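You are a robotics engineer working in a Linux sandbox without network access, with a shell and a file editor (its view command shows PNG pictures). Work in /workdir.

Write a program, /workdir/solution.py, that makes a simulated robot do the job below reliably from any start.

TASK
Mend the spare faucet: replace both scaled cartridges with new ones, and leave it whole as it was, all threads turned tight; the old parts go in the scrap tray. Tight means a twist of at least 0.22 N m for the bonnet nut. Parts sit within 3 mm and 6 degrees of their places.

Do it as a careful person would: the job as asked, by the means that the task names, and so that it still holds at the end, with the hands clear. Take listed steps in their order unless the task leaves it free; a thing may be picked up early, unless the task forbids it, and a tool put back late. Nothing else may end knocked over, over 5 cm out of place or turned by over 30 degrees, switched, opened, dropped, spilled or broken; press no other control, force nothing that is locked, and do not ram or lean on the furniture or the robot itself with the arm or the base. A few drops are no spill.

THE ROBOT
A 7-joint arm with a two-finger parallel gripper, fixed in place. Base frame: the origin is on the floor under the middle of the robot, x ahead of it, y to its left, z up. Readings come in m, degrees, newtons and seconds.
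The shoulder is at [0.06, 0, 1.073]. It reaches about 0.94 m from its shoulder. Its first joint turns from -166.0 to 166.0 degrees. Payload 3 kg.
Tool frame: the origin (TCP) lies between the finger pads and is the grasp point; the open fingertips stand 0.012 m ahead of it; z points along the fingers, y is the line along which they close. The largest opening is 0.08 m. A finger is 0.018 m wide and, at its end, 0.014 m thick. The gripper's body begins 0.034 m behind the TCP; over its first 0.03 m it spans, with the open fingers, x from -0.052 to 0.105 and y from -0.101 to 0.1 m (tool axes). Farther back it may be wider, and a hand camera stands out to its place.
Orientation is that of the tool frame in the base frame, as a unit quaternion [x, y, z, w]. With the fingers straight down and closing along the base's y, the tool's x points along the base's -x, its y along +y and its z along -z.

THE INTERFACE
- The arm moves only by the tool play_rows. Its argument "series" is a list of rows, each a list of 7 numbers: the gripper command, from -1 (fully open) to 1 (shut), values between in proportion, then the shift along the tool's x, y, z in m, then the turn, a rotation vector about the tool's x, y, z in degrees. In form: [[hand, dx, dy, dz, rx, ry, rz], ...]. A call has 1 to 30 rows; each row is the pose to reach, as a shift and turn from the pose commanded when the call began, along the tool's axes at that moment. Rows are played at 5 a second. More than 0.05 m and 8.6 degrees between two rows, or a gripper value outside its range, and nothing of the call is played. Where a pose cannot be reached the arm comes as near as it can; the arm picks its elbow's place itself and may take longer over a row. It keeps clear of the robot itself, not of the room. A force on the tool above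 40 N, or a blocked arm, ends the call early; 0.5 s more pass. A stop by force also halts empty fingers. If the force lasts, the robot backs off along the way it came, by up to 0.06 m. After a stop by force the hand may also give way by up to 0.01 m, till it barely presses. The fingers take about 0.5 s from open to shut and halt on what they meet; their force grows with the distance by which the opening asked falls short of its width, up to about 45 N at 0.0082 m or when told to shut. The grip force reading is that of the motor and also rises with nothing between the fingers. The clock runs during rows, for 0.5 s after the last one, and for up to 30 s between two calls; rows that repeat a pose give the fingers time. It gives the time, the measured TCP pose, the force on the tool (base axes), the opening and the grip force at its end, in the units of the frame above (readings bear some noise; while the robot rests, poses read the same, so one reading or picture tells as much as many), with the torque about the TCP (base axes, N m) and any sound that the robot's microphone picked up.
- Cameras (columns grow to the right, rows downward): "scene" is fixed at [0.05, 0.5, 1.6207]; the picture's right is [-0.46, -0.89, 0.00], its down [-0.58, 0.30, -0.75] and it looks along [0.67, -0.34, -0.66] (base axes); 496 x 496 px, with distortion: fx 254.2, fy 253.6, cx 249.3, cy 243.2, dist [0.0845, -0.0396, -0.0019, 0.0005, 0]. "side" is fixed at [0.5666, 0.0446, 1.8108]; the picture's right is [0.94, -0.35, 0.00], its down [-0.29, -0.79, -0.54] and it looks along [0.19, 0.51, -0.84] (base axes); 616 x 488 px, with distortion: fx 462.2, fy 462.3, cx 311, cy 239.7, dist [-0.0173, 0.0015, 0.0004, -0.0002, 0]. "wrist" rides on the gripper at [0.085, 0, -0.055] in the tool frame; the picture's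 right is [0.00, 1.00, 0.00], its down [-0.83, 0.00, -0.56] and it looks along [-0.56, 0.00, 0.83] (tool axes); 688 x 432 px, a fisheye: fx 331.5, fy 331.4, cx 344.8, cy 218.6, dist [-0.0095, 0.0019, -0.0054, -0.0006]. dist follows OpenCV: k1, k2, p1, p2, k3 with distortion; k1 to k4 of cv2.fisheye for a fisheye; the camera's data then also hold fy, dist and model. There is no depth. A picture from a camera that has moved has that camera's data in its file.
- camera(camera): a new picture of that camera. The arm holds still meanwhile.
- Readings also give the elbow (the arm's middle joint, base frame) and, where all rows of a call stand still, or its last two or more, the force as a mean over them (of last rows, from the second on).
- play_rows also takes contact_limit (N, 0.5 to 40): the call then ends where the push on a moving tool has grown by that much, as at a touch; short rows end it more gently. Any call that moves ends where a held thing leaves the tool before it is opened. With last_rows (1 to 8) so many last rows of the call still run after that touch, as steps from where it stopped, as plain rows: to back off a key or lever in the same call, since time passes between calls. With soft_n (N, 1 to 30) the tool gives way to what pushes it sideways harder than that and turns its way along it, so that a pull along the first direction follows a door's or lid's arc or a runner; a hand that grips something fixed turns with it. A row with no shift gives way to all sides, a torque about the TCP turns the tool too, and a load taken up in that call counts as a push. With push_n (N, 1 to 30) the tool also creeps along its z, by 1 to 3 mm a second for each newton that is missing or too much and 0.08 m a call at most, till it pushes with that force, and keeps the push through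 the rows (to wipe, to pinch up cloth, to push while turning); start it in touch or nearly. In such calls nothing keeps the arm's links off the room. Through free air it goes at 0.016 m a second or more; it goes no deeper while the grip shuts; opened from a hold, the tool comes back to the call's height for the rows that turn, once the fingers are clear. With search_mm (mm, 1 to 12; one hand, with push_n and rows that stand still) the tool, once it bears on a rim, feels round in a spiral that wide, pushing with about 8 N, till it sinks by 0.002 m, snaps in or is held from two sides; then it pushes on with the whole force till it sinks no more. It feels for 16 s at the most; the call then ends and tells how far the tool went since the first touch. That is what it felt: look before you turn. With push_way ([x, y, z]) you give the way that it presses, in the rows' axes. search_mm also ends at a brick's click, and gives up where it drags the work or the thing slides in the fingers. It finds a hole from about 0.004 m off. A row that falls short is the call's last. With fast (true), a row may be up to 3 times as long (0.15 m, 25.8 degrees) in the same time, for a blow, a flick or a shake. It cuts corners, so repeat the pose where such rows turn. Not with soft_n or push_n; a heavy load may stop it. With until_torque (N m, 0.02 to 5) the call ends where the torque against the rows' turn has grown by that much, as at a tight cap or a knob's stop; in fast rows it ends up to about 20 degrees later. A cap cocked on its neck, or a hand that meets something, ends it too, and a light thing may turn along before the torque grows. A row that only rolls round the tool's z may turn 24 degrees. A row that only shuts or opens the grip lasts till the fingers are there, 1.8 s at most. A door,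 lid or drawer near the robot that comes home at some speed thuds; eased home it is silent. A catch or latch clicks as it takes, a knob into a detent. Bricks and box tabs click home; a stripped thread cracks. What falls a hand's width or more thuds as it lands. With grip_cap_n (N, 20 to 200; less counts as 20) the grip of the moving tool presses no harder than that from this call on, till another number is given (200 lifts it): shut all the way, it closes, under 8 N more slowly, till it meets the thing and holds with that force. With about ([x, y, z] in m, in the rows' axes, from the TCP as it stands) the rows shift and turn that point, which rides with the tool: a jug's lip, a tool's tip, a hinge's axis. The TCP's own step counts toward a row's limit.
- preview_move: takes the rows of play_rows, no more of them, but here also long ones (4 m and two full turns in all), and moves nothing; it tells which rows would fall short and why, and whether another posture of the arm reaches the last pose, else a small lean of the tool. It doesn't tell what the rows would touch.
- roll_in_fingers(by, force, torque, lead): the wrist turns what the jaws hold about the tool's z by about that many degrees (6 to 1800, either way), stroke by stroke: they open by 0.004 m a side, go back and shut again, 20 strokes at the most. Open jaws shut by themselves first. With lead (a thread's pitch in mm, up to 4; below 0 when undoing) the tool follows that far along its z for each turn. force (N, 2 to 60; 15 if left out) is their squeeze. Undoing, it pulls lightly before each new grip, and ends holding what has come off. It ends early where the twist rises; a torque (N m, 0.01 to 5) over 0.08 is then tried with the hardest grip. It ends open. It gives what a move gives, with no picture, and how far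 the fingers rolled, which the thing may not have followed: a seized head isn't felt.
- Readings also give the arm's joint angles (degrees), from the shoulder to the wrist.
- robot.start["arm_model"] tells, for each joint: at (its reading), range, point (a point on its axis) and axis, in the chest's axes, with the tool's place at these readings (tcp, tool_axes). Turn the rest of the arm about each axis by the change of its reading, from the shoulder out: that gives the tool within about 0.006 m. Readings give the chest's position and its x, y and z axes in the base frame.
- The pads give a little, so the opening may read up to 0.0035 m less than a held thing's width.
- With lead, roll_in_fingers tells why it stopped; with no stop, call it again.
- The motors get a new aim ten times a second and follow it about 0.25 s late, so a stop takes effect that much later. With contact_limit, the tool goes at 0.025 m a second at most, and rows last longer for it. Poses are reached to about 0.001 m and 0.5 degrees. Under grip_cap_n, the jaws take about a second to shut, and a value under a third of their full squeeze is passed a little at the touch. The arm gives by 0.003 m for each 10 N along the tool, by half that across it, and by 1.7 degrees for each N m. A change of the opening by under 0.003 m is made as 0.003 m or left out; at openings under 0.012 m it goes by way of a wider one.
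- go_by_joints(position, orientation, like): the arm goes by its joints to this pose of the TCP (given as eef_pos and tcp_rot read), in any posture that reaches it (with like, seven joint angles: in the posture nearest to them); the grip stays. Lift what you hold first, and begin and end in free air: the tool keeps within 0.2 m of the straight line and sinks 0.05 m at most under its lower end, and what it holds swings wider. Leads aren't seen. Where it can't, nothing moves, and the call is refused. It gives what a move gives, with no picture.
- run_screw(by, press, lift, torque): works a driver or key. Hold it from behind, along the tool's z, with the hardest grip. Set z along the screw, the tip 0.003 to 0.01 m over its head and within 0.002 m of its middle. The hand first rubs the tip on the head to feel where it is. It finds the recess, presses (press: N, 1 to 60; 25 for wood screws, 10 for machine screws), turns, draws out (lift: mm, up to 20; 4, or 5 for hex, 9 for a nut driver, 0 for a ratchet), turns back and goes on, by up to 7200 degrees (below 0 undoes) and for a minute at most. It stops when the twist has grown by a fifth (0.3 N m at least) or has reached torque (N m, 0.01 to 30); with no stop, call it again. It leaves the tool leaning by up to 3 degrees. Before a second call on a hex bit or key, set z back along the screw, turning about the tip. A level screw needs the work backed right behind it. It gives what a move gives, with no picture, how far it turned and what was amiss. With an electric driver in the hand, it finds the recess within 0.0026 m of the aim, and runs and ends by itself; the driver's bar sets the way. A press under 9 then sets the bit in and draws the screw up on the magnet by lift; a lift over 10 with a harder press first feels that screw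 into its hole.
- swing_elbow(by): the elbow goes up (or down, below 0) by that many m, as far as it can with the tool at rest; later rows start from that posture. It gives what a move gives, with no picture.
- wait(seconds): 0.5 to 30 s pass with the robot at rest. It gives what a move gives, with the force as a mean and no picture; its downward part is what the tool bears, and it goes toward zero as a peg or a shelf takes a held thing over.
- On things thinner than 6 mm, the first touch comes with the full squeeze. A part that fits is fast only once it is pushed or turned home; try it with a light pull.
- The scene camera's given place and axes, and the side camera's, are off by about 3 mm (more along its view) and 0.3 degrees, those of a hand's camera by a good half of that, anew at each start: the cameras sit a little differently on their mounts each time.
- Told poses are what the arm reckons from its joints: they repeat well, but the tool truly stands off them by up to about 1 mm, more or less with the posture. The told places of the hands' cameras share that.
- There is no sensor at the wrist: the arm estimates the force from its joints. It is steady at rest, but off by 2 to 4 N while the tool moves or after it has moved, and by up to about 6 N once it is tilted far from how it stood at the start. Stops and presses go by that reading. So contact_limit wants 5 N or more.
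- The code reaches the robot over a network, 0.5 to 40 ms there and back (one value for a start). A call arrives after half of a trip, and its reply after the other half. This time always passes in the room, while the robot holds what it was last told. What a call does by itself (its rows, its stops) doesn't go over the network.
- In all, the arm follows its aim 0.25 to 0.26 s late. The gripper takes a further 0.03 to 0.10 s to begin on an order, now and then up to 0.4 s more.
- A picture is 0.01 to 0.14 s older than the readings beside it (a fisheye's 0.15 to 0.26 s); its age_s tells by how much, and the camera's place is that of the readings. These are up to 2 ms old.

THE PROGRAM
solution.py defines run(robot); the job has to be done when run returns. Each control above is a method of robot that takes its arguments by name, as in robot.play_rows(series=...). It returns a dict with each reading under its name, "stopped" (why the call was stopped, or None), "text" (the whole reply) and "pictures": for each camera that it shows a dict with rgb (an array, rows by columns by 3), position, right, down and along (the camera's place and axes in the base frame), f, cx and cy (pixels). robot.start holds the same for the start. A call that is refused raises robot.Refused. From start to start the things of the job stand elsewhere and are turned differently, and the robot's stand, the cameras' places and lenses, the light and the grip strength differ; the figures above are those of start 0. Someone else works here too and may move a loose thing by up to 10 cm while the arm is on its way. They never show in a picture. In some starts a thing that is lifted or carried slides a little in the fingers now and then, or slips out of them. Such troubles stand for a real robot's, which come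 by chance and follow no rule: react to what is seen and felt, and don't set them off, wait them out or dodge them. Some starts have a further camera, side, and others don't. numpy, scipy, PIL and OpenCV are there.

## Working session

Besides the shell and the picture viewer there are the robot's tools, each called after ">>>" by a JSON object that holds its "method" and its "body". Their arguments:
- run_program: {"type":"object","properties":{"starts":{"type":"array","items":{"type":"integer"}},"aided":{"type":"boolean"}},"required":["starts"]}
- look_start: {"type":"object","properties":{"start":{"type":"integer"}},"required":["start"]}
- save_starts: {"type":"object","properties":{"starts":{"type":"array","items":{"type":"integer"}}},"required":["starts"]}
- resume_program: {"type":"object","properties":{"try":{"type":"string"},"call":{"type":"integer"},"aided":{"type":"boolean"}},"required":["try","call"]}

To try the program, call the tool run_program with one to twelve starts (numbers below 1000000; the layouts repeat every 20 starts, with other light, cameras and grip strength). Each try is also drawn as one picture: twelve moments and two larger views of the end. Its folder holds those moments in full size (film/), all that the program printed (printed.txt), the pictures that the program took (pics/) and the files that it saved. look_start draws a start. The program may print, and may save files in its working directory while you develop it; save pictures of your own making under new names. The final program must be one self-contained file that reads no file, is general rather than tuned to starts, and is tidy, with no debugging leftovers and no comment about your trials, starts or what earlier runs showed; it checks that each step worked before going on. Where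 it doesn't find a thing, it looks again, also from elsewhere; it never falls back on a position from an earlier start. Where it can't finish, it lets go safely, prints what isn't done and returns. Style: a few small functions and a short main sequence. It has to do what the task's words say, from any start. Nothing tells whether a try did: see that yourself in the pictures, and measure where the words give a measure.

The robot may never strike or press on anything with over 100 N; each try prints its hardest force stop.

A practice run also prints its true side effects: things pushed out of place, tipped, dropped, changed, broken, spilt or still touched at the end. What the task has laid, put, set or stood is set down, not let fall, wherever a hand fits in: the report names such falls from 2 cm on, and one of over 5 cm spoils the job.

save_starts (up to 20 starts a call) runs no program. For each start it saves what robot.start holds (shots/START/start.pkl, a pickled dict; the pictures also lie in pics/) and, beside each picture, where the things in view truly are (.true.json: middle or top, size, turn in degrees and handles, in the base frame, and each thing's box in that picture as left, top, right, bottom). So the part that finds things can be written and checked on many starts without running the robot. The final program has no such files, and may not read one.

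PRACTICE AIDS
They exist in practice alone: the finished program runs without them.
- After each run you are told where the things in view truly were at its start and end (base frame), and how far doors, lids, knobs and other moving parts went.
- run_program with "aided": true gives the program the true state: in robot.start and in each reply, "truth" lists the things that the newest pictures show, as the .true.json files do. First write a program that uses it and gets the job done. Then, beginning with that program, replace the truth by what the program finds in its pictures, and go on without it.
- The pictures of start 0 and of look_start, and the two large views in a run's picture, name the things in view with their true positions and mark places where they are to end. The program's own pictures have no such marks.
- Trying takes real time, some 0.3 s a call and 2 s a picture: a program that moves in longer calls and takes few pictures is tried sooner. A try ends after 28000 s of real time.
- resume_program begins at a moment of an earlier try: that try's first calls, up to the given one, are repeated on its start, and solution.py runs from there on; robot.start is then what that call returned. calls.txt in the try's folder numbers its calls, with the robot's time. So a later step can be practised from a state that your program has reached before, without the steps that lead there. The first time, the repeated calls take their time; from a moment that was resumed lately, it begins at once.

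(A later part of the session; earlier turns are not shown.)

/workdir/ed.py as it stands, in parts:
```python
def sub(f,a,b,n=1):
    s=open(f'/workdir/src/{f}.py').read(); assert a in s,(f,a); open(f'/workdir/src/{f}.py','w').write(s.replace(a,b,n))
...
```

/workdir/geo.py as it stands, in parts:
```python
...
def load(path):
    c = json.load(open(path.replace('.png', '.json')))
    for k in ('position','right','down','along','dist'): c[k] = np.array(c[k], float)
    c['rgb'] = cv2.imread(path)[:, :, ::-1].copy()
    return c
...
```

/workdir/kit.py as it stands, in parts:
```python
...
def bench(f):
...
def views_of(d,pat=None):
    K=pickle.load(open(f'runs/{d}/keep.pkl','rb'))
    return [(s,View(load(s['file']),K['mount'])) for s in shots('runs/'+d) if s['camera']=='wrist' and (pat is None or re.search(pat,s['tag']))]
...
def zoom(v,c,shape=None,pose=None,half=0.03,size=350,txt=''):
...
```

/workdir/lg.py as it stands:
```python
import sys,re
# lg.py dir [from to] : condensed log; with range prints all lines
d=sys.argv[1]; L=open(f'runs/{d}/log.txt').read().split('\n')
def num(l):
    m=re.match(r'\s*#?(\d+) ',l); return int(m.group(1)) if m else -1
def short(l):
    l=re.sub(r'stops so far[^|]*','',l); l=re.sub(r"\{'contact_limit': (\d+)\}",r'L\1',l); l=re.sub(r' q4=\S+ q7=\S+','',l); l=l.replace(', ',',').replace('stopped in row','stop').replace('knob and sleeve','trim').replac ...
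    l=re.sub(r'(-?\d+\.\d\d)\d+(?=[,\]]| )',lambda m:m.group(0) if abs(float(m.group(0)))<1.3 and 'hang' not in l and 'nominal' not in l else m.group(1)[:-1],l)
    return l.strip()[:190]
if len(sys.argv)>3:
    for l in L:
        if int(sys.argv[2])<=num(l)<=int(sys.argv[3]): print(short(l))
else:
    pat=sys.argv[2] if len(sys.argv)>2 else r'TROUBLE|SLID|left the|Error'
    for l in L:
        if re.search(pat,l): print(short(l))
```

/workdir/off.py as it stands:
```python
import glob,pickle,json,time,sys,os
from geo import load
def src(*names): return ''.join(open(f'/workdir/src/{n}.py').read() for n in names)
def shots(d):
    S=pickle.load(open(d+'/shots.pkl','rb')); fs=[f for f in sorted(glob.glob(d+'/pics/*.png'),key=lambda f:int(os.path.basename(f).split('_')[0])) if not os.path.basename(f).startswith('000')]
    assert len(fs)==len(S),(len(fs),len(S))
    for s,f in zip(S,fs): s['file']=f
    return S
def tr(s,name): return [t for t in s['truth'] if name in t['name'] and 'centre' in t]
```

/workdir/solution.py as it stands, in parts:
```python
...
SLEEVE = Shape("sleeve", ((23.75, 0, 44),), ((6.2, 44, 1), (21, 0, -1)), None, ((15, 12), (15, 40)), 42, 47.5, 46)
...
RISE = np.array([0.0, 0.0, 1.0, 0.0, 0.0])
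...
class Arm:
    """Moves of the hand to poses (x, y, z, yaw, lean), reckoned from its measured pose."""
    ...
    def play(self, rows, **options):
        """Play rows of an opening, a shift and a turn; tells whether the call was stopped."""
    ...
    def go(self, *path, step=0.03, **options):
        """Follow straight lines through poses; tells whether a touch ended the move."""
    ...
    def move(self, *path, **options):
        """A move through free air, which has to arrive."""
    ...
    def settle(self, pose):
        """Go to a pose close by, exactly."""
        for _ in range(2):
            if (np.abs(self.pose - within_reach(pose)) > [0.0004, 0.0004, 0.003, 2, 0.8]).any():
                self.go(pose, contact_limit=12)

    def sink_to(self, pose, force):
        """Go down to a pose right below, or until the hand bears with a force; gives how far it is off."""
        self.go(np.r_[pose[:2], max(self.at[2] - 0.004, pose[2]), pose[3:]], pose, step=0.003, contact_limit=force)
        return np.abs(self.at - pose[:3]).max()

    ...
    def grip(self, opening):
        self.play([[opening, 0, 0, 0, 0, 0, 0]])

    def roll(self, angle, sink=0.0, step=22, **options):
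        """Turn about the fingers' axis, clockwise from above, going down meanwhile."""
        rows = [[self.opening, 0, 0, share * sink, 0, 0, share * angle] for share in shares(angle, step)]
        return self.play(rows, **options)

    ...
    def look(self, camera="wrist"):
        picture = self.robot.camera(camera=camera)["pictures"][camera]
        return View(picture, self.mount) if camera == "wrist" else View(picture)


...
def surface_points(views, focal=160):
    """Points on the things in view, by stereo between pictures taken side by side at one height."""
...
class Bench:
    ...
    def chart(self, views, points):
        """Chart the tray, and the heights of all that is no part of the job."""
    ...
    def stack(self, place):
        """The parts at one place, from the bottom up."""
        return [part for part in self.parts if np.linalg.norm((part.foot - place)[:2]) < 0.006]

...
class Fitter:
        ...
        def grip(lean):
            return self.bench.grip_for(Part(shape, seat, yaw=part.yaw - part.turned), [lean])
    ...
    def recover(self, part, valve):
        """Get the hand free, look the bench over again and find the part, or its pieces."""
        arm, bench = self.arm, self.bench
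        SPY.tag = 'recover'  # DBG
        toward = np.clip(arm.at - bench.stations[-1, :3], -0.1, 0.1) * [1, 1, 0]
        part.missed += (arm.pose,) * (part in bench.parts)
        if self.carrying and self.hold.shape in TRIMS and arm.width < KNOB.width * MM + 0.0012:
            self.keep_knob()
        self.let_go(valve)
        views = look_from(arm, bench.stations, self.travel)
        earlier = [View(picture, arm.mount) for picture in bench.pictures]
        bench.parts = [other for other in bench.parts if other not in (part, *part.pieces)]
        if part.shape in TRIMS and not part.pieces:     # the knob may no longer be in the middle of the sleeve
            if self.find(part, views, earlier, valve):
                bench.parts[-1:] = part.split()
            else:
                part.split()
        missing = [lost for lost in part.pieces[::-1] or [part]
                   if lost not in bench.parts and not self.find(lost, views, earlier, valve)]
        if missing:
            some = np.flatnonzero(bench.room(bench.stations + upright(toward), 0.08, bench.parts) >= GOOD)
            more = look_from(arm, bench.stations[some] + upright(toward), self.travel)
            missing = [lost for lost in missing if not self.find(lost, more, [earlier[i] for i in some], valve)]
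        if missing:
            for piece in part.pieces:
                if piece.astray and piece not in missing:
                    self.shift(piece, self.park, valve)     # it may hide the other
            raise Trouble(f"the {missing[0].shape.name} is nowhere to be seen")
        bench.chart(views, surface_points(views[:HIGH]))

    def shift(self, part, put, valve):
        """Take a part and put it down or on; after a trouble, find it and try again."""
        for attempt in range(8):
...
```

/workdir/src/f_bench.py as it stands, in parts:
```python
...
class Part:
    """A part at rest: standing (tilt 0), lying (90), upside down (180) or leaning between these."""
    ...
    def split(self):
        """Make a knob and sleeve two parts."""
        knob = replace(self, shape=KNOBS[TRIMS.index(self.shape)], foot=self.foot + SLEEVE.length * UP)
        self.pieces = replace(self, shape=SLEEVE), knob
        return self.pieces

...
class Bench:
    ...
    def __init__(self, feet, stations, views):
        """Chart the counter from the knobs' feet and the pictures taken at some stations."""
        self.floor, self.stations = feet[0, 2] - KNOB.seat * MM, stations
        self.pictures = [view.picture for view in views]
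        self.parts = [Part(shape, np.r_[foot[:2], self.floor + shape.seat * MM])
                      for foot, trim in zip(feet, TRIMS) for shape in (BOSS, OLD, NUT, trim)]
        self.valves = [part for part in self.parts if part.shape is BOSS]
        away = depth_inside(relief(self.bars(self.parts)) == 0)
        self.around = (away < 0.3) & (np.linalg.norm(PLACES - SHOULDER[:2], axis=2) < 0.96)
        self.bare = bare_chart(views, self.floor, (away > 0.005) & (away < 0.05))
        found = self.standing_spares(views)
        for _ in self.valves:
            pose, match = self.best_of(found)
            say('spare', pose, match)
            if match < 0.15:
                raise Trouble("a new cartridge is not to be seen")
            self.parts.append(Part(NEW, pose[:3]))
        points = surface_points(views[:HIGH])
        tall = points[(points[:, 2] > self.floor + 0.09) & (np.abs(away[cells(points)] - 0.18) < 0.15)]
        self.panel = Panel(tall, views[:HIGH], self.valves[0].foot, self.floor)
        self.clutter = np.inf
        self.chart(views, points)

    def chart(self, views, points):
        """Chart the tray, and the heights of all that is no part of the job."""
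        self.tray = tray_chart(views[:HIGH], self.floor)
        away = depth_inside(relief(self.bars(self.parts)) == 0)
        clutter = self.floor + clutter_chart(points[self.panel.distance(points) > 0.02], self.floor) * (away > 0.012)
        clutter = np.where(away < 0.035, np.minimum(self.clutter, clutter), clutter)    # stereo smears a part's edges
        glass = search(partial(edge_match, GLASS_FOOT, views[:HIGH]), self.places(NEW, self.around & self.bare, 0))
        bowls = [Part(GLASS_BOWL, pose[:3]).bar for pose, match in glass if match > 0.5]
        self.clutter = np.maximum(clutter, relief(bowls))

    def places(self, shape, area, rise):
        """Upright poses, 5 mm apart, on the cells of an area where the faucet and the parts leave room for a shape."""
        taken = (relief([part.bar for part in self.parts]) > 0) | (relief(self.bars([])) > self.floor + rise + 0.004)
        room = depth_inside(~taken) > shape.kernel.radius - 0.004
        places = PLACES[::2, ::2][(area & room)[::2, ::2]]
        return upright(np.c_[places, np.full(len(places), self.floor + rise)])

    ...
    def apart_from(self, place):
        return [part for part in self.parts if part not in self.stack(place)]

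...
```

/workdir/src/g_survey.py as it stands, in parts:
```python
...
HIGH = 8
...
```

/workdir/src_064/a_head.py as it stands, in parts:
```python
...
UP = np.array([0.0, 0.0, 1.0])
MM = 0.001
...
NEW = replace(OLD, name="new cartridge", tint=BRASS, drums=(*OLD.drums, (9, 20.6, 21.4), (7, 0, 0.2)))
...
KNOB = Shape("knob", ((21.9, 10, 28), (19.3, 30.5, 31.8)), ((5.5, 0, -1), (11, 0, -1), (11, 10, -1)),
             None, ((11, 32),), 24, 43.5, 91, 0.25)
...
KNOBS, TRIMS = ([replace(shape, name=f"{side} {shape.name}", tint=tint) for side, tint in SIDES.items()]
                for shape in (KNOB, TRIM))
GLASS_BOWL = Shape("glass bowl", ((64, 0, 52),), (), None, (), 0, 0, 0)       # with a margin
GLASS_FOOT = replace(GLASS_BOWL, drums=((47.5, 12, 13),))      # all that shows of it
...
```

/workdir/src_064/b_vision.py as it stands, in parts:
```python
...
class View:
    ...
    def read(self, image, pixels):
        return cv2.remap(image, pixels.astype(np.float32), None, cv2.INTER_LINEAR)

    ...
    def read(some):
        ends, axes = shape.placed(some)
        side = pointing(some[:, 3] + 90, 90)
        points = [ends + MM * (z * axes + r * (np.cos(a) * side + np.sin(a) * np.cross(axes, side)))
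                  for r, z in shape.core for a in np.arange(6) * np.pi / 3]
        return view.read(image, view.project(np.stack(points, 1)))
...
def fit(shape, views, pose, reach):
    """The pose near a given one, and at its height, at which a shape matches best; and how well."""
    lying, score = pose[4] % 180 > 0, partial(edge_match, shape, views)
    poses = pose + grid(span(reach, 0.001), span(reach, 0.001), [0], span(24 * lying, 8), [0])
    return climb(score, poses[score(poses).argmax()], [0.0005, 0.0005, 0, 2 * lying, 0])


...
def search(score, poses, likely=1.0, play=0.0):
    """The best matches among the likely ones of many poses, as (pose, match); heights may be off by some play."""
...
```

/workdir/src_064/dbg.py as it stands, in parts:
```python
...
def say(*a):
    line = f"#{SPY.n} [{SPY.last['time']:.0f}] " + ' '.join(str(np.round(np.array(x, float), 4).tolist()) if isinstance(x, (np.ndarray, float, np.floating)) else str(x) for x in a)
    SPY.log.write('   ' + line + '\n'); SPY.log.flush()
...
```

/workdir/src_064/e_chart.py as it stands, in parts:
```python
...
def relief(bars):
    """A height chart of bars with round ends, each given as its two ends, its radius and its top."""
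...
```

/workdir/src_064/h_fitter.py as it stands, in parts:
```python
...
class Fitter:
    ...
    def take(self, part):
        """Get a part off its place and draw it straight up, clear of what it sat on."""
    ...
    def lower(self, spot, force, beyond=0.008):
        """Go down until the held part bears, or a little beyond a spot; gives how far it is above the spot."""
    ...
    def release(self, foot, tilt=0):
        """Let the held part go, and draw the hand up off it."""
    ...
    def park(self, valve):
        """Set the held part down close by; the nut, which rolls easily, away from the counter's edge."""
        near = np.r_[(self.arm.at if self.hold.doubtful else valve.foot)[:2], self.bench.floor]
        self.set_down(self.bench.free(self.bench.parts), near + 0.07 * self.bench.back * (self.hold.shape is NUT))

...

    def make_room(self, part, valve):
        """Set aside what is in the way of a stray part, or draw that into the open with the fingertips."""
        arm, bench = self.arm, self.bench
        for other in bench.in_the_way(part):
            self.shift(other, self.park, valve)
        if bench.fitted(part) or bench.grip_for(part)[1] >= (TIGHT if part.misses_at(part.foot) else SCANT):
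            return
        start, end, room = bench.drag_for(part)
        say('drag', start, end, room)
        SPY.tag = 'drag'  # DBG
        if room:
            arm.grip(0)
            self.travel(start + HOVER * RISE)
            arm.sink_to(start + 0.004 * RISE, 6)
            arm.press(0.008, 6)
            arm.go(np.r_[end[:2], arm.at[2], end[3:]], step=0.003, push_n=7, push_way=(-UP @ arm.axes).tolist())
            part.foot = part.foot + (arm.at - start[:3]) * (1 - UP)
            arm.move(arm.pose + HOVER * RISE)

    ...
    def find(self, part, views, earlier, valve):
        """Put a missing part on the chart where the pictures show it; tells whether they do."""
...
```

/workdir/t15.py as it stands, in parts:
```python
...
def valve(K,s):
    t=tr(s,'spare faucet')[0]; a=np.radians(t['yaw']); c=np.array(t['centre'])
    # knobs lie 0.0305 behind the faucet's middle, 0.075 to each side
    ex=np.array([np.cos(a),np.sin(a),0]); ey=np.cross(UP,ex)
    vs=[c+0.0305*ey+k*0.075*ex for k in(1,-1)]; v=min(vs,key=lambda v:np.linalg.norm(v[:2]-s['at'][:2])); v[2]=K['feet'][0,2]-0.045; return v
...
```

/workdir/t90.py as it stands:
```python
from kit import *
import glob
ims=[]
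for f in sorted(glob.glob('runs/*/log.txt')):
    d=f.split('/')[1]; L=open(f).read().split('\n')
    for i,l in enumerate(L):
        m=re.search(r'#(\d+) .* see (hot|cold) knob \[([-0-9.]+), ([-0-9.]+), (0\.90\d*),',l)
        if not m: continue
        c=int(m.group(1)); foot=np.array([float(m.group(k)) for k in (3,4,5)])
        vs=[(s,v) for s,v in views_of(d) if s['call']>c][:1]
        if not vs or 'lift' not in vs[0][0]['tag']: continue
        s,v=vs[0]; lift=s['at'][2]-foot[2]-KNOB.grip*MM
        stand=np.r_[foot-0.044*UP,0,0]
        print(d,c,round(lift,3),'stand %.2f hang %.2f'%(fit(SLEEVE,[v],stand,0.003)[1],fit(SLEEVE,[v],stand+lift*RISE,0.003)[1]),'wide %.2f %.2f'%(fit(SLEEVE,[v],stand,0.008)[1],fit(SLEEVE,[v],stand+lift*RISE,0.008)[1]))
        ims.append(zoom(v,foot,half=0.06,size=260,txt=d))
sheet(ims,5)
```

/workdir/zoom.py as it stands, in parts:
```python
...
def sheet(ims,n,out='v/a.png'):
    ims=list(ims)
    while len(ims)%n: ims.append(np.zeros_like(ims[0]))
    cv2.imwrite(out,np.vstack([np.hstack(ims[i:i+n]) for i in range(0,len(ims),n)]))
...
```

```bash
cd /workdir && cat > t92.py <<'EOF'
from kit import *
ims=[]
for d in ('064_start564','064_start566'):
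    L=open(f'runs/{d}/log.txt').read()
    m=re.findall(r'#(\d+) \S+ see hot knob and sleeve \[([-0-9.]+), ([-0-9.]+), (0\.8\d*),',L)[0]; foot=np.array(m[1:],float)
    n=0
    for s,v in views_of(d,'hot knob and'):
        if np.linalg.norm(np.array(s['at'][:2])-foot[:2])<0.01 and n<4:
            n+=1
            held=s['width']<0.05
            c=np.array(s['at']) if held else foot+0.0475*UP
            k,mm=fit(KNOB,[v],np.r_[c-0.0035*UP,0,0],0.008)
            print(d,s['call'],s['tag'],((k[:3]-c)@Rotation.from_quat(s['rot']).as_matrix()*1000).round(1),round(mm,2))
            ims.append(zoom(v,c,half=0.05,size=300,txt=f"{d} {s['call']}"))
sheet(ims,4)
EOF
python3 t92.py; python3 lg.py 064_start564 224 231 | cut -c1-150;  python3 lg.py 064_start566 229 235 | cut -c1-150
```

```text
064_start564 45 set hot knob and sleeve [-0.9 -0.5  3.5] 0.26
064_start564 51 set hot knob and sleeve [-0.8  0.   3.5] 0.65
064_start564 225 grasp hot knob and sleeve [-0.8 -0.4  3.5] 0.65
064_start564 232 lift hot knob and sleeve [-1.   6.7  3.5] 0.28
064_start566 44 set hot knob and sleeve [-0.1 -0.9  3.5] 0.34
064_start566 49 set hot knob and sleeve [-0.6 -0.1  3.5] 0.67
064_start566 230 grasp hot knob and sleeve [-0.8 -0.4  3.5] 0.69
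064_start566 236 lift hot knob and sleeve [-0.  -3.6  3.5] 0.37
224 [400.4] grasp hot trim n=13  p=[0.4518,0.6349,0.9647] yaw=52.5 lean=-0.3 F=[2.1,0.9,-1.4] Mz=0.03 w=0.0594 gf=0.1
#225 [400] see hot trim [0.4534,0.6342,0.8599,52.1,0.0] moved [0.4375,-0.125] match 0.5442
226 [401.7] grasp hot trim n=2 L12 p=[0.4533,0.6348,0.9568] yaw=52.0 lean=0.1 F=[0.9,-1.1,0.4] Mz=-0.02 w=0.0594 gf=0.0
227 [402.6] grasp hot trim n=2 L12 p=[0.4542,0.6334,0.9569] yaw=52.0 lean=0.1 F=[-0.1,-2.1,0.2] Mz=-0.06 w=0.0594 gf=0.0
228 [407.3] grasp hot trim n=21 L8 p=[0.4532,0.6345,0.9068] yaw=52.3 lean=0.2 F=[1.9,0.6,1.2] Mz=0.02 w=0.0594 gf=0.1
229 [408.7] grasp hot trim n=1  p=[0.4534,0.6345,0.9069] yaw=52.3 lean=0.2 F=[2.4,0.3,1.8] Mz=0.03 w=0.0462 gf=28.4
230 [409.9] lift hot trim n=2 L35 p=[0.453,0.634,0.9186] yaw=52.3 lean=0.2 F=[0.3,-0.4,-2.2] Mz=0.01 w=0.0462 gf=28.4
231 [411.1] lift hot trim n=3  p=[0.4531,0.6342,0.9396] yaw=52.3 lean=0.2 F=[2.2,-1.1,-2.2] Mz=-0.06 w=0.0462 gf=28.5
229 [407.6] grasp hot trim n=18  p=[0.4652,0.6693,0.9653] yaw=48.1 lean=-0.2 F=[1.7,-0.1,0.9] Mz=-0.18 w=0.0604 gf=0.1
#230 [408] see hot trim [0.4658,0.6693,0.861,47.9,0.0] moved [0.1875,-0.125] match 0.6786
231 [408.8] grasp hot trim n=2 L12 p=[0.4657,0.6693,0.9569] yaw=48.0 lean=0.0 F=[1.4,-0.1,0.2] Mz=-0.18 w=0.0604 gf=0.1
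232 [413.4] grasp hot trim n=20 L8 p=[0.4659,0.6691,0.9092] yaw=48.0 lean=-0.2 F=[1.7,-0.7,1.4] Mz=-0.06 w=0.0604 gf=0.0
233 [414.8] grasp hot trim n=1  p=[0.466,0.6691,0.909] yaw=47.5 lean=-0.2 F=[2.1,-0.2,1.3] Mz=-0.06 w=0.0465 gf=39.7
234 [416.0] lift hot trim n=2 L35 p=[0.4661,0.669,0.9212] yaw=47.5 lean=-0.2 F=[1.6,-1.7,-0.8] Mz=-0.32 w=0.0465 gf=40.2
235 [417.2] lift hot trim n=3  p=[0.466,0.6693,0.9408] yaw=47.6 lean=0.1 F=[1.6,-1.2,-0.5] Mz=-0.24 w=0.0465 gf=40.2
```

View /workdir/v/a.png

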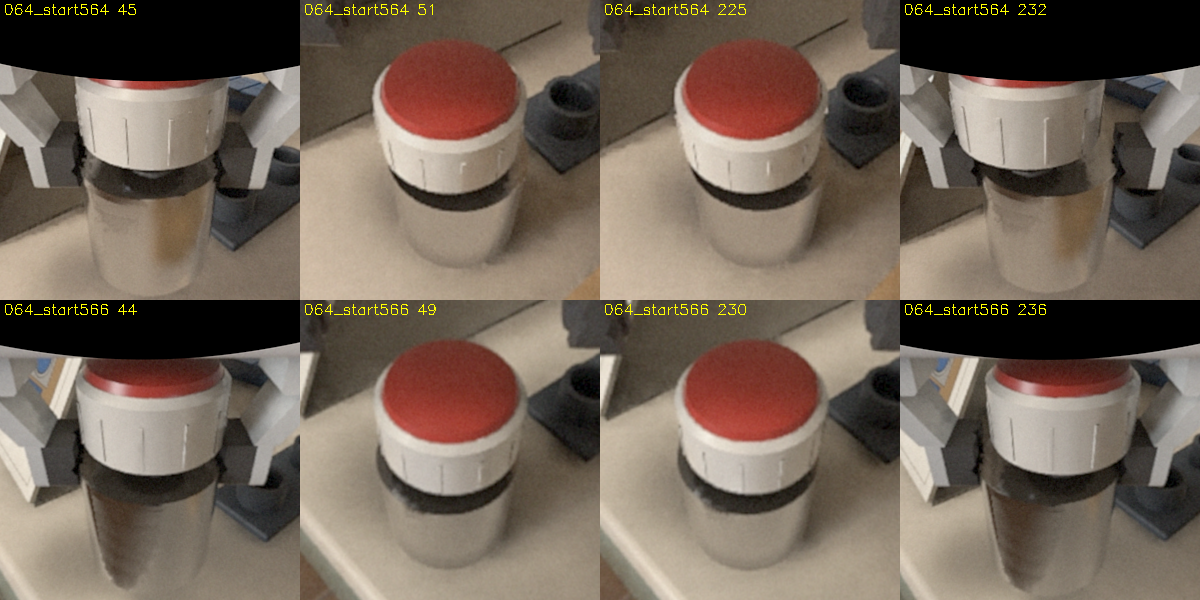

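```bash
cd /workdir && cat > src/x_exp.py <<'EOF'


def run(robot):
    arm = Arm(robot); arm.opening = 0.0605
    home = arm.pose.copy(); rng = np.random.default_rng(1)
    def knob():
        v = arm.look(); nominal = np.r_[arm.at - 0.0035 * UP, 0, 0]
        k, m = fit(KNOB, [v], nominal, 0.009)
        return ((k - nominal)[:3] @ arm.axes * 1000)[:2].round(1)
    ways = dict(steps=lambda: arm.play([[w, 0, 0, 0, 0, 0, 0] for w in (0.054, 0.0505, 0.047, 0.0435, 0)]),
                two=lambda: arm.play([[w, 0, 0, 0, 0, 0, 0] for w in (0.046, 0)]),
                snap=lambda: arm.grip(0))
    for name in ('steps', 'two', 'snap'):
        out = []
        for i in range(8):
            pose = home + np.r_[arm.axes[:, 1] * 0.0005 * (-1) ** i, 0, 0]
            arm.go(pose); arm.settle(pose)
            ways[name]()
            arm.go(arm.pose + 0.012 * RISE, contact_limit=35)
            out.append(knob().tolist())
            arm.sink_to(pose - 0.003 * RISE, 5)
            arm.grip(0.0605)
        print(name, out)
EOF
cat src/[a-i]_*.py src/x_exp.py | grep -v '# DBG' | grep -v '^\s*say(' > solution.py; python3 -m py_compile solution.py
```

```text
(no output)
```

>>> {"method": "resume_program", "body": {"try": "064_start564", "call": 228}}

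```text
start 564: the program ran to its end; ended at 585 s after 153 calls; force stops 0; side effects: none; picture: runs/065_start564/film.png
truly, at the start (base frame, m): spare faucet middle [0.448, 0.453, 0.919], turned -86.0 degrees; brass cartridge middle [0.597, 0.581, 0.894], turned 54.0 degrees; trim sleeve middle [0.472, 0.53, 0.928], turned -86.0 degrees; brass cartridge middle [0.591, 0.5, 0.894], turned -52.0 degrees; trim sleeve middle [0.484, 0.381, 0.928], turned -86.0 degrees; hot knob middle [0.472, 0.53, 0.968], turned -86.0 degrees; cold knob middle [0.484, 0.381, 0.968], turned -86.0 degrees; scrap tray top [0.528, 0.232, 0.864], turned -85.0 degrees; scrap tray middle [0.528, 0.232, 0.872], turned -85.0 degrees
truly, at the end (base frame, m): spare faucet middle [0.448, 0.453, 0.919], turned -85.0 degrees; brass cartridge middle [0.597, 0.581, 0.894], turned 54.0 degrees; trim sleeve middle [0.459, 0.644, 0.882], turned -84.0 degrees; brass cartridge middle [0.472, 0.531, 0.94], turned -54.0 degrees; trim sleeve middle [0.483, 0.381, 0.928], turned -85.0 degrees; bonnet nut middle [0.471, 0.53, 0.931], turned -95.0 degrees; hot knob middle [0.458, 0.647, 0.921], turned -84.0 degrees; cold knob middle [0.483, 0.381, 0.968], turned -85.0 degrees; scrap tray top [0.528, 0.232, 0.864], turned -85.0 degrees; cartridge holder middle [0.555, 0.645, 0.871], turned -90.0 degrees; vitamin tablet middle [0.676, 0.63, 0.867], turned -90.0 degrees; saturday morning lid middle [0.673, 0.701, 0.884], turned to -0.0 degrees (shut 0.0, open 110.0); friday morning lid middle [0.673, 0.727, 0.884], turned to -0.0 degrees (shut 0.0, open 110.0); tablet dish middle [0.69, 0.6, 0.868], turned -90.0 degrees; thursday morning lid middle [0.673, 0.754, 0.884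], turned to -0.0 degrees (shut 0.0, open 110.0); calcium tablet middle [0.704, 0.63, 0.867], turned -90.0 degrees
truly, parts that move: top right bench drawer slides from 0 (shut) to 359 (open) mm: 0 at the start, 0 to 0 on the way, 0 at the end; saturday morning lid turns from 0 (shut) to 110 (open) degrees: -0 at the start, -0 to -0 on the way, -0 at the end; friday morning lid turns from 0 (shut) to 110 (open) degrees: -0 at the start, -0 to -0 on the way, -0 at the end; thursday morning lid turns from 0 (shut) to 110 (open) degrees: -0 at the start, -0 to -0 on the way, -0 at the end; tablet press lever turns from 0 (shut) to 95 (open) degrees: 95 at the start, 95 to 95 on the way, 95 at the end; mirror dimmer turns from 0 (shut) to 120 (open) degrees: 0 at the start, 0 to 0 on the way, 0 at the end
steps [[-4.3, 4.1], [-4.8, 4.5], [-5.1, 4.5], [-5.9, 4.5], [-5.8, 3.8], [4.8, 1.2], [-5.6, 5.2], [-5.7, 4.7]]
two [[-5.1, 4.3], [-6.8, 4.4], [-7.2, 4.3], [-6.3, 4.3], [-5.3, 3.3], [-9.8, 3.9], [-9.8, 2.7], [-6.9, 1.9]]
snap [[-7.6, 2.0], [-8.0, 0.9], [-9.1, 0.6], [-10.5, 0.4], [-10.9, 0.1], [-10.1, 0.2], [-11.1, 0.5], [-10.0, 1.7]]
```

```bash
cd /workdir && python3 - <<'EOF'
import pickle
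m=pickle.load(open('runs/064_start564/keep.pkl','rb'))['mount']
open('src/x_exp.py','w').write(f'''

def run(robot):
    arm = Arm(robot); arm.opening = 0.0605; arm.mount = np.array({m.tolist()})
    home = arm.pose.copy()
    def knob():
        v = arm.look(); nominal = np.r_[arm.at - 0.0035 * UP, 0, 0]
        k, m = fit(KNOB, [v], nominal, 0.009)
        return ((k - nominal)[:3] @ arm.axes * 1000)[:2].round(1).tolist()
    for i in range(10):
        out = [knob()] if not i else []
        arm.grip(0); out.append(knob())
        arm.go(arm.pose + 0.012 * RISE, contact_limit=35); out.append(knob())
        arm.move(arm.pose + 0.021 * RISE, step=0.015); out.append(knob())
        arm.sink_to(home - 0.003 * RISE, 5)
        arm.grip(0.0605); arm.go(home + 0.003 * RISE); arm.go(home)
        print(out)
''')
EOF
cat src/[a-i]_*.py src/x_exp.py | grep -v '# DBG' | grep -v '^\s*say(' > solution.py; python3 -m py_compile solution.py
```

```text
(no output)
```

>>> {"method": "resume_program", "body": {"try": "064_start564", "call": 228}}

```text
start 564: the program ran to its end; ended at 510 s after 101 calls; force stops 0; side effects: fc knob hot is still touched; picture: runs/066_start564/film.png
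truly, at the start (base frame, m): spare faucet middle [0.448, 0.453, 0.919], turned -86.0 degrees; brass cartridge middle [0.597, 0.581, 0.894], turned 54.0 degrees; trim sleeve middle [0.472, 0.53, 0.928], turned -86.0 degrees; brass cartridge middle [0.591, 0.5, 0.894], turned -52.0 degrees; trim sleeve middle [0.484, 0.381, 0.928], turned -86.0 degrees; hot knob middle [0.472, 0.53, 0.968], turned -86.0 degrees; cold knob middle [0.484, 0.381, 0.968], turned -86.0 degrees; scrap tray top [0.528, 0.232, 0.864], turned -85.0 degrees; scrap tray middle [0.528, 0.232, 0.872], turned -85.0 degrees
truly, at the end (base frame, m): spare faucet middle [0.448, 0.453, 0.919], turned -85.0 degrees; brass cartridge middle [0.597, 0.581, 0.894], turned 54.0 degrees; trim sleeve middle [0.455, 0.642, 0.882], turned -77.0 degrees; trim sleeve middle [0.483, 0.381, 0.928], turned -85.0 degrees; bonnet nut middle [0.471, 0.53, 0.931], turned -95.0 degrees; hot knob middle [0.449, 0.647, 0.924], turned -95.0 degrees; cold knob middle [0.483, 0.381, 0.968], turned -85.0 degrees; scaled cartridge middle [0.533, 0.227, 0.898], turned -84.0 degrees; scrap tray top [0.528, 0.232, 0.864], turned -85.0 degrees; cartridge holder middle [0.555, 0.645, 0.871], turned -90.0 degrees; vitamin tablet middle [0.676, 0.63, 0.867], turned -90.0 degrees; saturday morning lid middle [0.673, 0.701, 0.884], turned to -0.0 degrees (shut 0.0, open 110.0); friday morning lid middle [0.673, 0.727, 0.884], turned to -0.0 degrees (shut 0.0, open 110.0); tablet dish middle [0.69, 0.6, 0.868], turned -90.0 degrees; thursday morning lid middle [0.673, 0.754, 0.884], turned to -0.0 degrees (shut 0.0, open 110.0); calcium tablet middle [0.704, 0.63, 0.867], turned -90.0 degrees
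truly, parts that move: saturday morning lid turns from 0 (shut) to 110 (open) degrees: -0 at the start, -0 to -0 on the way, -0 at the end; friday morning lid turns from 0 (shut) to 110 (open) degrees: -0 at the start, -0 to -0 on the way, -0 at the end; thursday morning lid turns from 0 (shut) to 110 (open) degrees: -0 at the start, -0 to -0 on the way, -0 at the end
[[-3.1, 1.2], [-1.2, 0.7], [-1.1, 0.8], [-1.0, 0.7]]
[[-1.7, 1.4], [-1.5, 1.5], [-1.6, 1.3]]
[[-3.3, 4.9], [-1.5, 3.8], [-1.8, 3.7]]
[[-4.1, 4.7], [-2.7, 4.2], [-2.2, 4.0]]
[[-2.3, 4.3], [-2.4, 4.5], [-2.3, 4.6]]
[[-2.2, 5.6], [-2.4, 5.6], [-2.6, 5.7]]
[[-1.9, 5.0], [-1.6, 4.9], [-1.9, 4.8]]
[[-2.3, 9.4], [0.9, 9.1], [0.9, 9.5]]
[[-3.9, 9.7], [-3.9, 9.3], [-4.6, 9.9]]
[[-6.6, 6.2], [-6.2, 5.9], [-6.5, 6.1]]
```

```bash
cd /workdir && python3 - <<'EOF'
import pickle
m=pickle.load(open('runs/064_start564/keep.pkl','rb'))['mount']; print(m*1000)
open('src/x_exp.py','w').write(f'''

def run(robot):
    arm = Arm(robot); arm.opening = 0.0605; arm.mount = np.array({m.tolist()})
    home = arm.pose.copy()
    def knob():
        v = arm.look(); nominal = np.r_[arm.at - 0.0035 * UP, 0, 0]
        k, m = fit(KNOB, [v], nominal, 0.009)
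        return ((k - nominal)[:3] @ arm.axes * 1000)[:2].round(1).tolist()
    out = []
    for i in range(24):
        t = arm.reply['time']
        arm.play([[w, 0, 0, 0, 0, 0, 0] for w in (0.054, 0.0505, 0.047, 0.0435, 0)]); t = arm.reply['time'] - t
        arm.go(arm.pose + 0.012 * RISE, contact_limit=35); out.append(knob())
        arm.sink_to(home - 0.003 * RISE, 5)
        arm.grip(0.0605); arm.go(home + 0.003 * RISE); arm.go(home)
    print(t, out)
''')
EOF
cat src/[a-i]_*.py src/x_exp.py | grep -v '# DBG' | grep -v '^\s*say(' > solution.py; python3 -m py_compile solution.py
```

```text
[-0.36582785 -1.8078303   0.53390834  5.1726764   1.21298078 -2.12453358]
```

>>> {"method": "resume_program", "body": {"try": "064_start564", "call": 228}}

```text
start 564: the program ran to its end; ended at 608 s after 168 calls; force stops 0; side effects: none; picture: runs/067_start564/film.png
truly, at the start (base frame, m): spare faucet middle [0.448, 0.453, 0.919], turned -86.0 degrees; brass cartridge middle [0.597, 0.581, 0.894], turned 54.0 degrees; trim sleeve middle [0.472, 0.53, 0.928], turned -86.0 degrees; brass cartridge middle [0.591, 0.5, 0.894], turned -52.0 degrees; trim sleeve middle [0.484, 0.381, 0.928], turned -86.0 degrees; hot knob middle [0.472, 0.53, 0.968], turned -86.0 degrees; cold knob middle [0.484, 0.381, 0.968], turned -86.0 degrees; scrap tray top [0.528, 0.232, 0.864], turned -85.0 degrees; scrap tray middle [0.528, 0.232, 0.872], turned -85.0 degrees
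truly, at the end (base frame, m): spare faucet middle [0.448, 0.453, 0.919], turned -85.0 degrees; brass cartridge middle [0.597, 0.581, 0.894], turned 54.0 degrees; trim sleeve middle [0.458, 0.642, 0.882], turned -83.0 degrees; trim sleeve middle [0.483, 0.381, 0.928], turned -85.0 degrees; bonnet nut middle [0.471, 0.53, 0.931], turned -95.0 degrees; hot knob middle [0.449, 0.644, 0.921], turned -83.0 degrees; cold knob middle [0.483, 0.381, 0.968], turned -85.0 degrees; scaled cartridge middle [0.533, 0.227, 0.898], turned -84.0 degrees; scrap tray top [0.528, 0.232, 0.864], turned -85.0 degrees; cartridge holder middle [0.555, 0.645, 0.871], turned -90.0 degrees; vitamin tablet middle [0.676, 0.63, 0.867], turned -90.0 degrees; saturday morning lid middle [0.673, 0.701, 0.884], turned to -0.0 degrees (shut 0.0, open 110.0); friday morning lid middle [0.673, 0.727, 0.884], turned to -0.0 degrees (shut 0.0, open 110.0); tablet dish middle [0.69, 0.6, 0.868], turned -90.0 degrees; thursday morning lid middle [0.673, 0.754, 0.884], turned to -0.0 degrees (shut 0.0, open 110.0); calcium tablet middle [0.704, 0.63, 0.867], turned -90.0 degrees
truly, parts that move: saturday morning lid turns from 0 (shut) to 110 (open) degrees: -0 at the start, -0 to -0 on the way, -0 at the end; friday morning lid turns from 0 (shut) to 110 (open) degrees: -0 at the start, -0 to -0 on the way, -0 at the end; thursday morning lid turns from 0 (shut) to 110 (open) degrees: -0 at the start, -0 to -0 on the way, -0 at the end
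2.2000000000000455 [[-1.1, 2.7], [-2.6, 2.7], [-4.1, 4.1], [-3.2, 2.9], [-2.8, 2.7], [-3.0, 3.1], [-2.8, 5.7], [-1.9, 8.4], [-2.0, 8.9], [-3.8, 9.6], [-5.0, 10.1], [-4.5, 9.5], [-5.9, 9.3], [-1.4, 9.1], [-2.1, 9.4], [-2.8, 9.7], [-2.8, 9.9], [-4.4, 9.7], [-4.4, 9.1], [-4.3, 8.9], [-4.4, 8.8], [-4.4, 8.9], [-5.5, 9.0], [-5.3, 9.6]]
```

```bash
cd /workdir && python3 - <<'EOF'
import pickle
m=pickle.load(open('runs/064_start568/keep.pkl','rb'))['mount']
open('src/x_exp.py','w').write(f'''

def run(robot):
    arm = Arm(robot); arm.opening = 0; arm.mount = np.array({m.tolist()})
    home = arm.pose.copy()
    def lift():
        arm.go(arm.pose + 0.012 * RISE, contact_limit=35); arm.move(arm.pose + 0.019 * RISE, step=0.015)
        v = arm.look(); hang = np.r_[arm.at - 0.068 * UP, 0, 0]
        r = round(float(fit(SLEEVE, [v], hang, 0.008)[1]), 2), round(float(fit(SLEEVE, [v], np.r_[home[:3] - 0.068 * UP, 0, 0], 0.008)[1]), 2)
        arm.sink_to(np.r_[home[:3] - 0.004 * UP, arm.yaw, 0], 5)
        return r
    def again(): arm.grip(0.056); arm.grip(0)
    tricks = [('none', lambda: 0), ('none', lambda: 0), ('regrip', again), ('regrip', again)]
    tricks += [('twist', lambda s=s: arm.roll(15 * s, step=4, push_n=6)) for s in (1, -1, 1, -1, 1, -1)]
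    tricks += [('regrip', again)] * 6
    out = []
    for name, trick in tricks:
        trick(); out.append((name, *lift()))
    print(out)
''')
EOF
cat src/[a-i]_*.py src/x_exp.py | grep -v '# DBG' | grep -v '^\s*say(' > solution.py; python3 -m py_compile solution.py
```

```text
(no output)
```

>>> {"method": "resume_program", "body": {"try": "064_start568", "call": 285}}

```text
start 568: the program ran to its end; ended at 645 s after 86 calls; force stops 0; side effects: fc knob hot is still touched; picture: runs/068_start568/film.png
truly, at the start (base frame, m): spare faucet middle [0.498, 0.506, 0.919], turned -107.0 degrees; brass cartridge middle [0.469, 0.694, 0.894], turned 10.0 degrees; trim sleeve middle [0.549, 0.569, 0.928], turned -107.0 degrees; brass cartridge middle [0.421, 0.735, 0.894], turned -73.0 degrees; trim sleeve middle [0.504, 0.426, 0.928], turned -107.0 degrees; hot knob middle [0.549, 0.569, 0.968], turned -107.0 degrees; cold knob middle [0.504, 0.426, 0.968], turned -107.0 degrees; scrap tray top [0.529, 0.274, 0.864], turned -93.0 degrees; scrap tray middle [0.529, 0.274, 0.872], turned -93.0 degrees
truly, at the end (base frame, m): spare faucet middle [0.498, 0.506, 0.919], turned -107.0 degrees; brass cartridge middle [0.549, 0.569, 0.94], turned 2.0 degrees; trim sleeve middle [0.608, 0.415, 0.882], turned -135.0 degrees; brass cartridge middle [0.421, 0.735, 0.894], turned -73.0 degrees; trim sleeve middle [0.504, 0.426, 0.928], turned -107.0 degrees; bonnet nut middle [0.549, 0.569, 0.931], turned -72.0 degrees; hot knob middle [0.616, 0.401, 0.921], turned -122.0 degrees; cold knob middle [0.504, 0.426, 0.968], turned -107.0 degrees; scaled cartridge middle [0.533, 0.272, 0.898], turned -107.0 degrees; scrap tray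 top [0.529, 0.274, 0.864], turned -93.0 degrees; glass blending bowl middle [0.715, 0.424, 0.885], turned -92.0 degrees; salt crock middle [0.718, 0.285, 0.898], turned -90.0 degrees; scrap tray middle [0.529, 0.274, 0.872], turned -93.0 degrees; tablet press middle [0.75, 0.53, 0.886], turned -90.0 degrees; salt scoop middle [0.825, 0.373, 0.87], turned -90.0 degrees; vitamin tablet middle [0.676, 0.624, 0.867], turned -90.0 degrees
truly, parts that move: tablet press lever turns from 0 (shut) to 95 (open) degrees: 95 at the start, 95 to 95 on the way, 95 at the end; saturday morning lid turns from 0 (shut) to 110 (open) degrees: -0 at the start, -0 to -0 on the way, -0 at the end; top right bench drawer slides from 0 (shut) to 359 (open) mm: 0 at the start, 0 to 0 on the way, 0 at the end; mirror dimmer turns from 0 (shut) to 120 (open) degrees: 0 at the start, 0 to 0 on the way, 0 at the end; friday morning lid turns from 0 (shut) to 110 (open) degrees: -0 at the start, -0 to -0 on the way, -0 at the end; thursday morning lid turns from 0 (shut) to 110 (open) degrees: -0 at the start, -0 to -0 on the way, -0 at the end
[('none', 0.47, 0.23), ('none', 0.49, 0.24), ('regrip', 0.47, 0.23), ('regrip', 0.46, 0.24), ('twist', 0.55, 0.22), ('twist', 0.47, 0.21), ('twist', 0.56, 0.19), ('twist', 0.46, 0.22), ('twist', 0.55, 0.22), ('twist', 0.44, 0.25), ('regrip', 0.5, 0.25), ('regrip', 0.28, 0.18), ('regrip', 0.16, 0.09), ('regrip', 0.17, 0.09), ('regrip', 0.15, 0.1), ('regrip', 0.17, 0.09)]
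```

```bash
cd /workdir && cat > t93.py <<'EOF'
from kit import *
import glob
for d in ['064_start%d'%i for i in range(560,572)]:
    b=bench(f'runs/{d}/keep.pkl'); vs=views_of(d)
    st=b.K['stations']
    hi=[(s['call'],v) for s,v in vs if min(np.linalg.norm(st[:HIGH,:3]-s['at'],axis=1))<0.006]
    out=[]
    for k in range(0,len(hi)-7,8):
        views=[v for _,v in hi[k:k+8]]
        g=search(partial(edge_match, GLASS_FOOT, views), b.places(NEW, b.around & b.bare, 0))
        g.sort(key=lambda x:-x[1]); out.append(f"{hi[k][0]}: {g[0][0][:2].round(3)} {g[0][1]:.2f} / {g[1][1]:.2f}")
    print(d,' | '.join(out))
EOF
python3 t93.py; sed -i 's/fit(SLEEVE,\[v\],stand,0.008)/fit(SLEEVE,[v],stand,0.02)/' t90.py; python3 t90.py | cut -d' ' -f1,8-; grep -n -A22 'def recover' src/h_fitter.py | cut -c1-130
```

```text
064_start560 3: [0.813 0.372] 0.65 / 0.45
064_start561 3: [0.763 0.271] 0.63 / 0.58 | 363: [0.762 0.271] 0.61 / 0.56
064_start562 3: [0.662 0.423] 0.70 / 0.39 | 365: [0.663 0.421] 0.69 / 0.40
064_start563 3: [0.711 0.421] 0.76 / 0.40
064_start564 3: [0.712 0.371] 0.70 / 0.54 | 252: [0.712 0.37 ] 0.73 / 0.54
064_start565 3: [0.713 0.321] 0.72 / 0.55
064_start566 3: [0.75  0.248] 0.58 / 0.57 | 255: [0.762 0.372] 0.57 / 0.57
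064_start567 3: [0.812 0.221] 0.70 / 0.55
064_start568 3: [0.711 0.423] 0.67 / 0.54 | 137: [0.699 0.298] 0.53 / 0.43 | 256: [0.699 0.298] 0.55 / 0.46
064_start569 3: [0.712 0.272] 0.63 / 0.59
064_start570 3: [0.812 0.372] 0.71 / 0.38
064_start571 3: [0.813 0.373] 0.67 / 0.48 | 155: [0.812 0.372] 0.66 / 0.45 | 212: [0.813 0.372] 0.62 / 0.45 | 431: [0.812 0.372] 0.66 / 0.42
054_start2 wide 0.74 0.22
054_start6 wide 0.60 0.31
055_start10 wide 0.71 0.18
055_start11 wide 0.75 0.22
055_start9 wide 0.18 0.57
056_start13 wide 0.53 0.13
062_start2 wide 0.70 0.20
064_start564 wide 0.58 0.21
064_start566 wide 0.67 0.18
064_start568 wide 0.26 0.47
347:    def recover(self, part, valve):
348-        """Get the hand free, look the bench over again and find the part, or its pieces."""
349-        arm, bench = self.arm, self.bench
350-        SPY.tag = 'recover'  # DBG
351-        toward = np.clip(arm.at - bench.stations[-1, :3], -0.1, 0.1) * [1, 1, 0]
352-        part.missed += (arm.pose,) * (part in bench.parts)
353-        if self.carrying and self.hold.shape in TRIMS and arm.width < KNOB.width * MM + 0.0012:
354-            self.keep_knob()
355-        self.let_go(valve)
356-        views = look_from(arm, bench.stations, self.travel)
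357-        earlier = [View(picture, arm.mount) for picture in bench.pictures]
358-        bench.parts = [other for other in bench.parts if other not in (part, *part.pieces)]
359-        if part.shape in TRIMS and not part.pieces:     # the knob may no longer be in the middle of the sleeve
360-            if self.find(part, views, earlier, valve):
361-                bench.parts[-1:] = part.split()
362-            else:
363-                part.split()
364-        missing = [lost for lost in part.pieces[::-1] or [part]
365-                   if lost not in bench.parts and not self.find(lost, views, earlier, valve)]
366-        if missing:
367-            some = np.flatnonzero(bench.room(bench.stations + upright(toward), 0.08, bench.parts) >= GOOD)
368-            more = look_from(arm, bench.stations[some] + upright(toward), self.travel)
369-            missing = [lost for lost in missing if not self.find(lost, more, [earlier[i] for i in some], valve)]
```

```bash
cd /workdir && cat > e51.py <<'EOF'
from ed import *
sub('f_bench',"        self.clutter = np.inf\n","        self.clutter, self.bowls = np.inf, []\n")
sub('f_bench',"""        bowls = [Part(GLASS_BOWL, pose[:3]).bar for pose, match in glass if match > 0.5]
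""","""        self.bowls += [Part(GLASS_BOWL, pose[:3]).bar for pose, match in glass if match > 0.5]
""")
sub('f_bench',"relief(bowls))","relief(self.bowls))")
sub('h_fitter',"""        if part.shape in TRIMS and not part.pieces:     # the knob may no longer be in the middle of the sleeve
            if self.find(part, views, earlier, valve):
                bench.parts[-1:] = part.split()
            else:
                part.split()
""","""        if part.shape in TRIMS and not part.pieces and not self.find(part, views, earlier, valve):
            part.split()
""")
sub('h_fitter',"""    def make_room(self, part, valve):""",'''    def unstack(self, trim, valve):
        """Set a knob beside its sleeve, as it may no longer be in the middle of it; unless the two stick together."""
        arm, bench = self.arm, self.bench
        sleeve, knob = trim.split()
        bench.parts = [*bench.apart_from(trim.foot), sleeve, knob]
        self.take(knob)
        view, lift = arm.look(), arm.at[2] - knob.foot[2] - KNOB.grip * MM
        standing = fit(SLEEVE, [view], sleeve.pose, 0.02)[1]
        hanging = fit(SLEEVE, [view], sleeve.pose + lift * RISE, 0.008)[1]
        say('unstack', standing, hanging)
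        if hanging < max(standing, SLEEVE.match):
            return self.park(valve)
        self.lower(np.r_[knob.foot, arm.yaw, arm.lean], 5)
        self.release(knob.foot)
        bench.parts[-2:], trim.pieces = [trim], ()

    def make_room(self, part, valve):''')
EOF
PYTHONPATH=. python3 e51.py; grep -n -A24 'def shift' src/h_fitter.py | cut -c1-130; grep -n -A9 'def travel' src/h_fitter.py | cut -c1-140; cat src/x_trim.py | cut -c1-200; cat mt.sh
```

```text
390:    def shift(self, part, put, valve):
391-        """Take a part and put it down or on; after a trouble, find it and try again."""
392-        for attempt in range(8):
393-            try:
394-                if attempt or not (part.pieces or part in self.bench.parts):
395-                    self.recover(part, valve)
396-                if part.pieces or part.shape is OLD and self.bench.tray[cells(part.foot)]:
397-                    break
398-                if part.astray:
399-                    self.make_room(part, valve)
400-                self.take(part)
401-                return put(valve)
402-            except Trouble as trouble:
403-                say('TROUBLE', SPY.tag, trouble)
404-                print(f"Trouble with the {part.shape.name}: {trouble}.")
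405-        else:
406-            raise Trouble(f"the {part.shape.name} could not be dealt with")
407-        for piece in part.pieces:
408-            self.shift(piece, put, valve)
15:    def travel(self, pose):
16-        """Go to a pose, slowly and feeling the way if that is narrow."""
17-        load, step = (self.hold.points(), 0.015) if self.hold else (np.zeros((0, 3)), 0.03)
18-        path, hazard = self.bench.route(self.arm.pose, within_reach(pose), self.arm.width, load)
19-        guard = {"contact_limit": 20} if hazard > 0.05 else {}
20-        self.arm.move(*path, step=step, **guard)
21-
22-    def hover_height(self, foot):
23-        return max(part.bar[3] for part in self.bench.stack(foot)) + HOVER
24-


# ---- practice only: only the trims go off and on, and each falls once
DROPS = lambda pick: ['lift hot knob and', pick('set cold knob and', 'offer cold knob and')]
Fitter.shift = _shift
def mend(fitter, valve):
    trim = fitter.bench.stack(valve.foot)[-1]
    try:
        fitter.shift(trim, fitter.park, valve); fitter.shift(trim, fitter.push_on, valve); say('SHIFTED'); print('ok')
    except Trouble as t:
        say('GAVE UP', t); print('gave up'); stand_clear(fitter.arm); fitter.hold = None
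cd /workdir; cat src/[a-i]_*.py src/dbg.py src/x_drop.py src/x_trim.py | sed 's/for attempt in range(8)/for attempt in range(4)/; s/^\( *\)print(f"Trouble with.*/\1pass/' > solution.py; python3 -c "import ast;ast.parse(open('solution.py').read())"; wc -l solution.py
```

```bash
cd /workdir && cat > e52.py <<'EOF'
from ed import *
sub('h_fitter',"""        sleeve, knob = trim.split()
        bench.parts = [*bench.apart_from(trim.foot), sleeve, knob]
""","""        sleeve, knob = trim.split()
        bench.parts.remove(trim)
        bench.parts += [sleeve, knob]
""")
sub('h_fitter',"""        bench.chart(views, surface_points(views[:HIGH]))
""","""        bench.chart(views, surface_points(views[:HIGH]))
        if part.shape in TRIMS and not part.pieces:
            self.unstack(part, valve)
""")
sub('h_fitter',"""slowly and feeling the way if that is narrow.""","""slowly and feeling the way if that is narrow or the hand holds a stray part.""")
sub('h_fitter',"if hazard > 0.05 else {}","if hazard > 0.05 or self.hold and self.hold.part.astray else {}")
EOF
PYTHONPATH=. python3 e52.py; cat src/x_drop.py | cut -c1-220
cat > src/x_stick.py <<'EOF'


# ---- practice only: only the trims go off and on, with a false trouble before each is taken again
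def mend(fitter, valve):
    trim = fitter.bench.stack(valve.foot)[-1]
    fitter.shift(trim, fitter.park, valve)
    fitter.bench.parts.remove(trim)
    fitter.shift(trim, fitter.push_on, valve); print('pieces', len(trim.pieces))
EOF
cat > ms.sh <<'EOF'
cd /workdir; cat src/[a-i]_*.py src/dbg.py src/x_stick.py > solution.py; python3 -c "import ast;ast.parse(open('solution.py').read())"; wc -l solution.py
EOF
chmod +x ms.sh; ./ms.sh
```

```text
# ---- practice only: let each part fall once, on one side
class Dropper(Spy):
    def __init__(s, robot):
        Spy.__init__(s, robot)
        s.rng = np.random.default_rng(int(np.asarray(robot.start['pictures']['scene']['rgb']).sum()))
        pick = lambda *a: a[s.rng.integers(len(a))]
        s.pending = DROPS(pick)
    def play_rows(s, **kw):
        rows = kw['series']; tag = next((t for t in s.pending if re.search(t, s.tag)), None)
        if tag and len(kw) == 1 and rows[0][0] == 1 and (len(rows) >= 7 and np.linalg.norm(rows[-1][1:3]) > 0.04 or 'lift' in tag and s.last['eef_pos'][2] < 0.93) and s.last['grip_width'] > 0.004:
            s.pending.remove(tag); k = int(s.rng.integers(0, 2) if 'lift' in tag else s.rng.integers(2, len(rows) - 1)); g = max(1 - (s.last['grip_width'] + 0.012) / 0.04, -1)
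            rows = rows[:k] + [[g, *rows[k][1:]]] * 3 + [[1, *rows[k][1:]]] * 3
            r = dict(Spy.play_rows(s, series=rows)); r['text'] += ' left the tool'; say('DROPPED', tag, r['eef_pos']); return r
        return Spy.play_rows(s, **kw)
import re
DROPS = lambda pick: ['offer new', pick('set bonnet', 'offer bonnet')]
Spy0, _mend, _shift = Spy, mend, Fitter.shift
def shift_on(self, part, put, valve):
    try: _shift(self, part, put, valve); say('SHIFTED', part.shape.name, put.__name__)
    except Trouble as t:
        say('GAVE UP', part.shape.name, put.__name__)
        if part.shape is NEW or put.__name__ in ('screw_on', 'push_on'): raise
Fitter.shift = shift_on
def mend(fitter, valve):
    _mend(fitter, valve); fitter.arm.look(); raise Trouble('one side is enough')
def run(robot):
    global SPY
    SPY = Dropper(robot); SPY.log = open('log.txt', 'w'); t0 = _time.process_time()
    try: _run(SPY)
    except Exception: print(traceback.format_exc()[-420:]); SPY.log.write(traceback.format_exc())
    SPY.log.close(); pickle.dump(globals().get('KEEP'), open('keep.pkl', 'wb')); pickle.dump(SPY.shots, open('shots.pkl', 'wb')); print('cpu', round(_time.process_time() - t0))
1794 solution.py
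```

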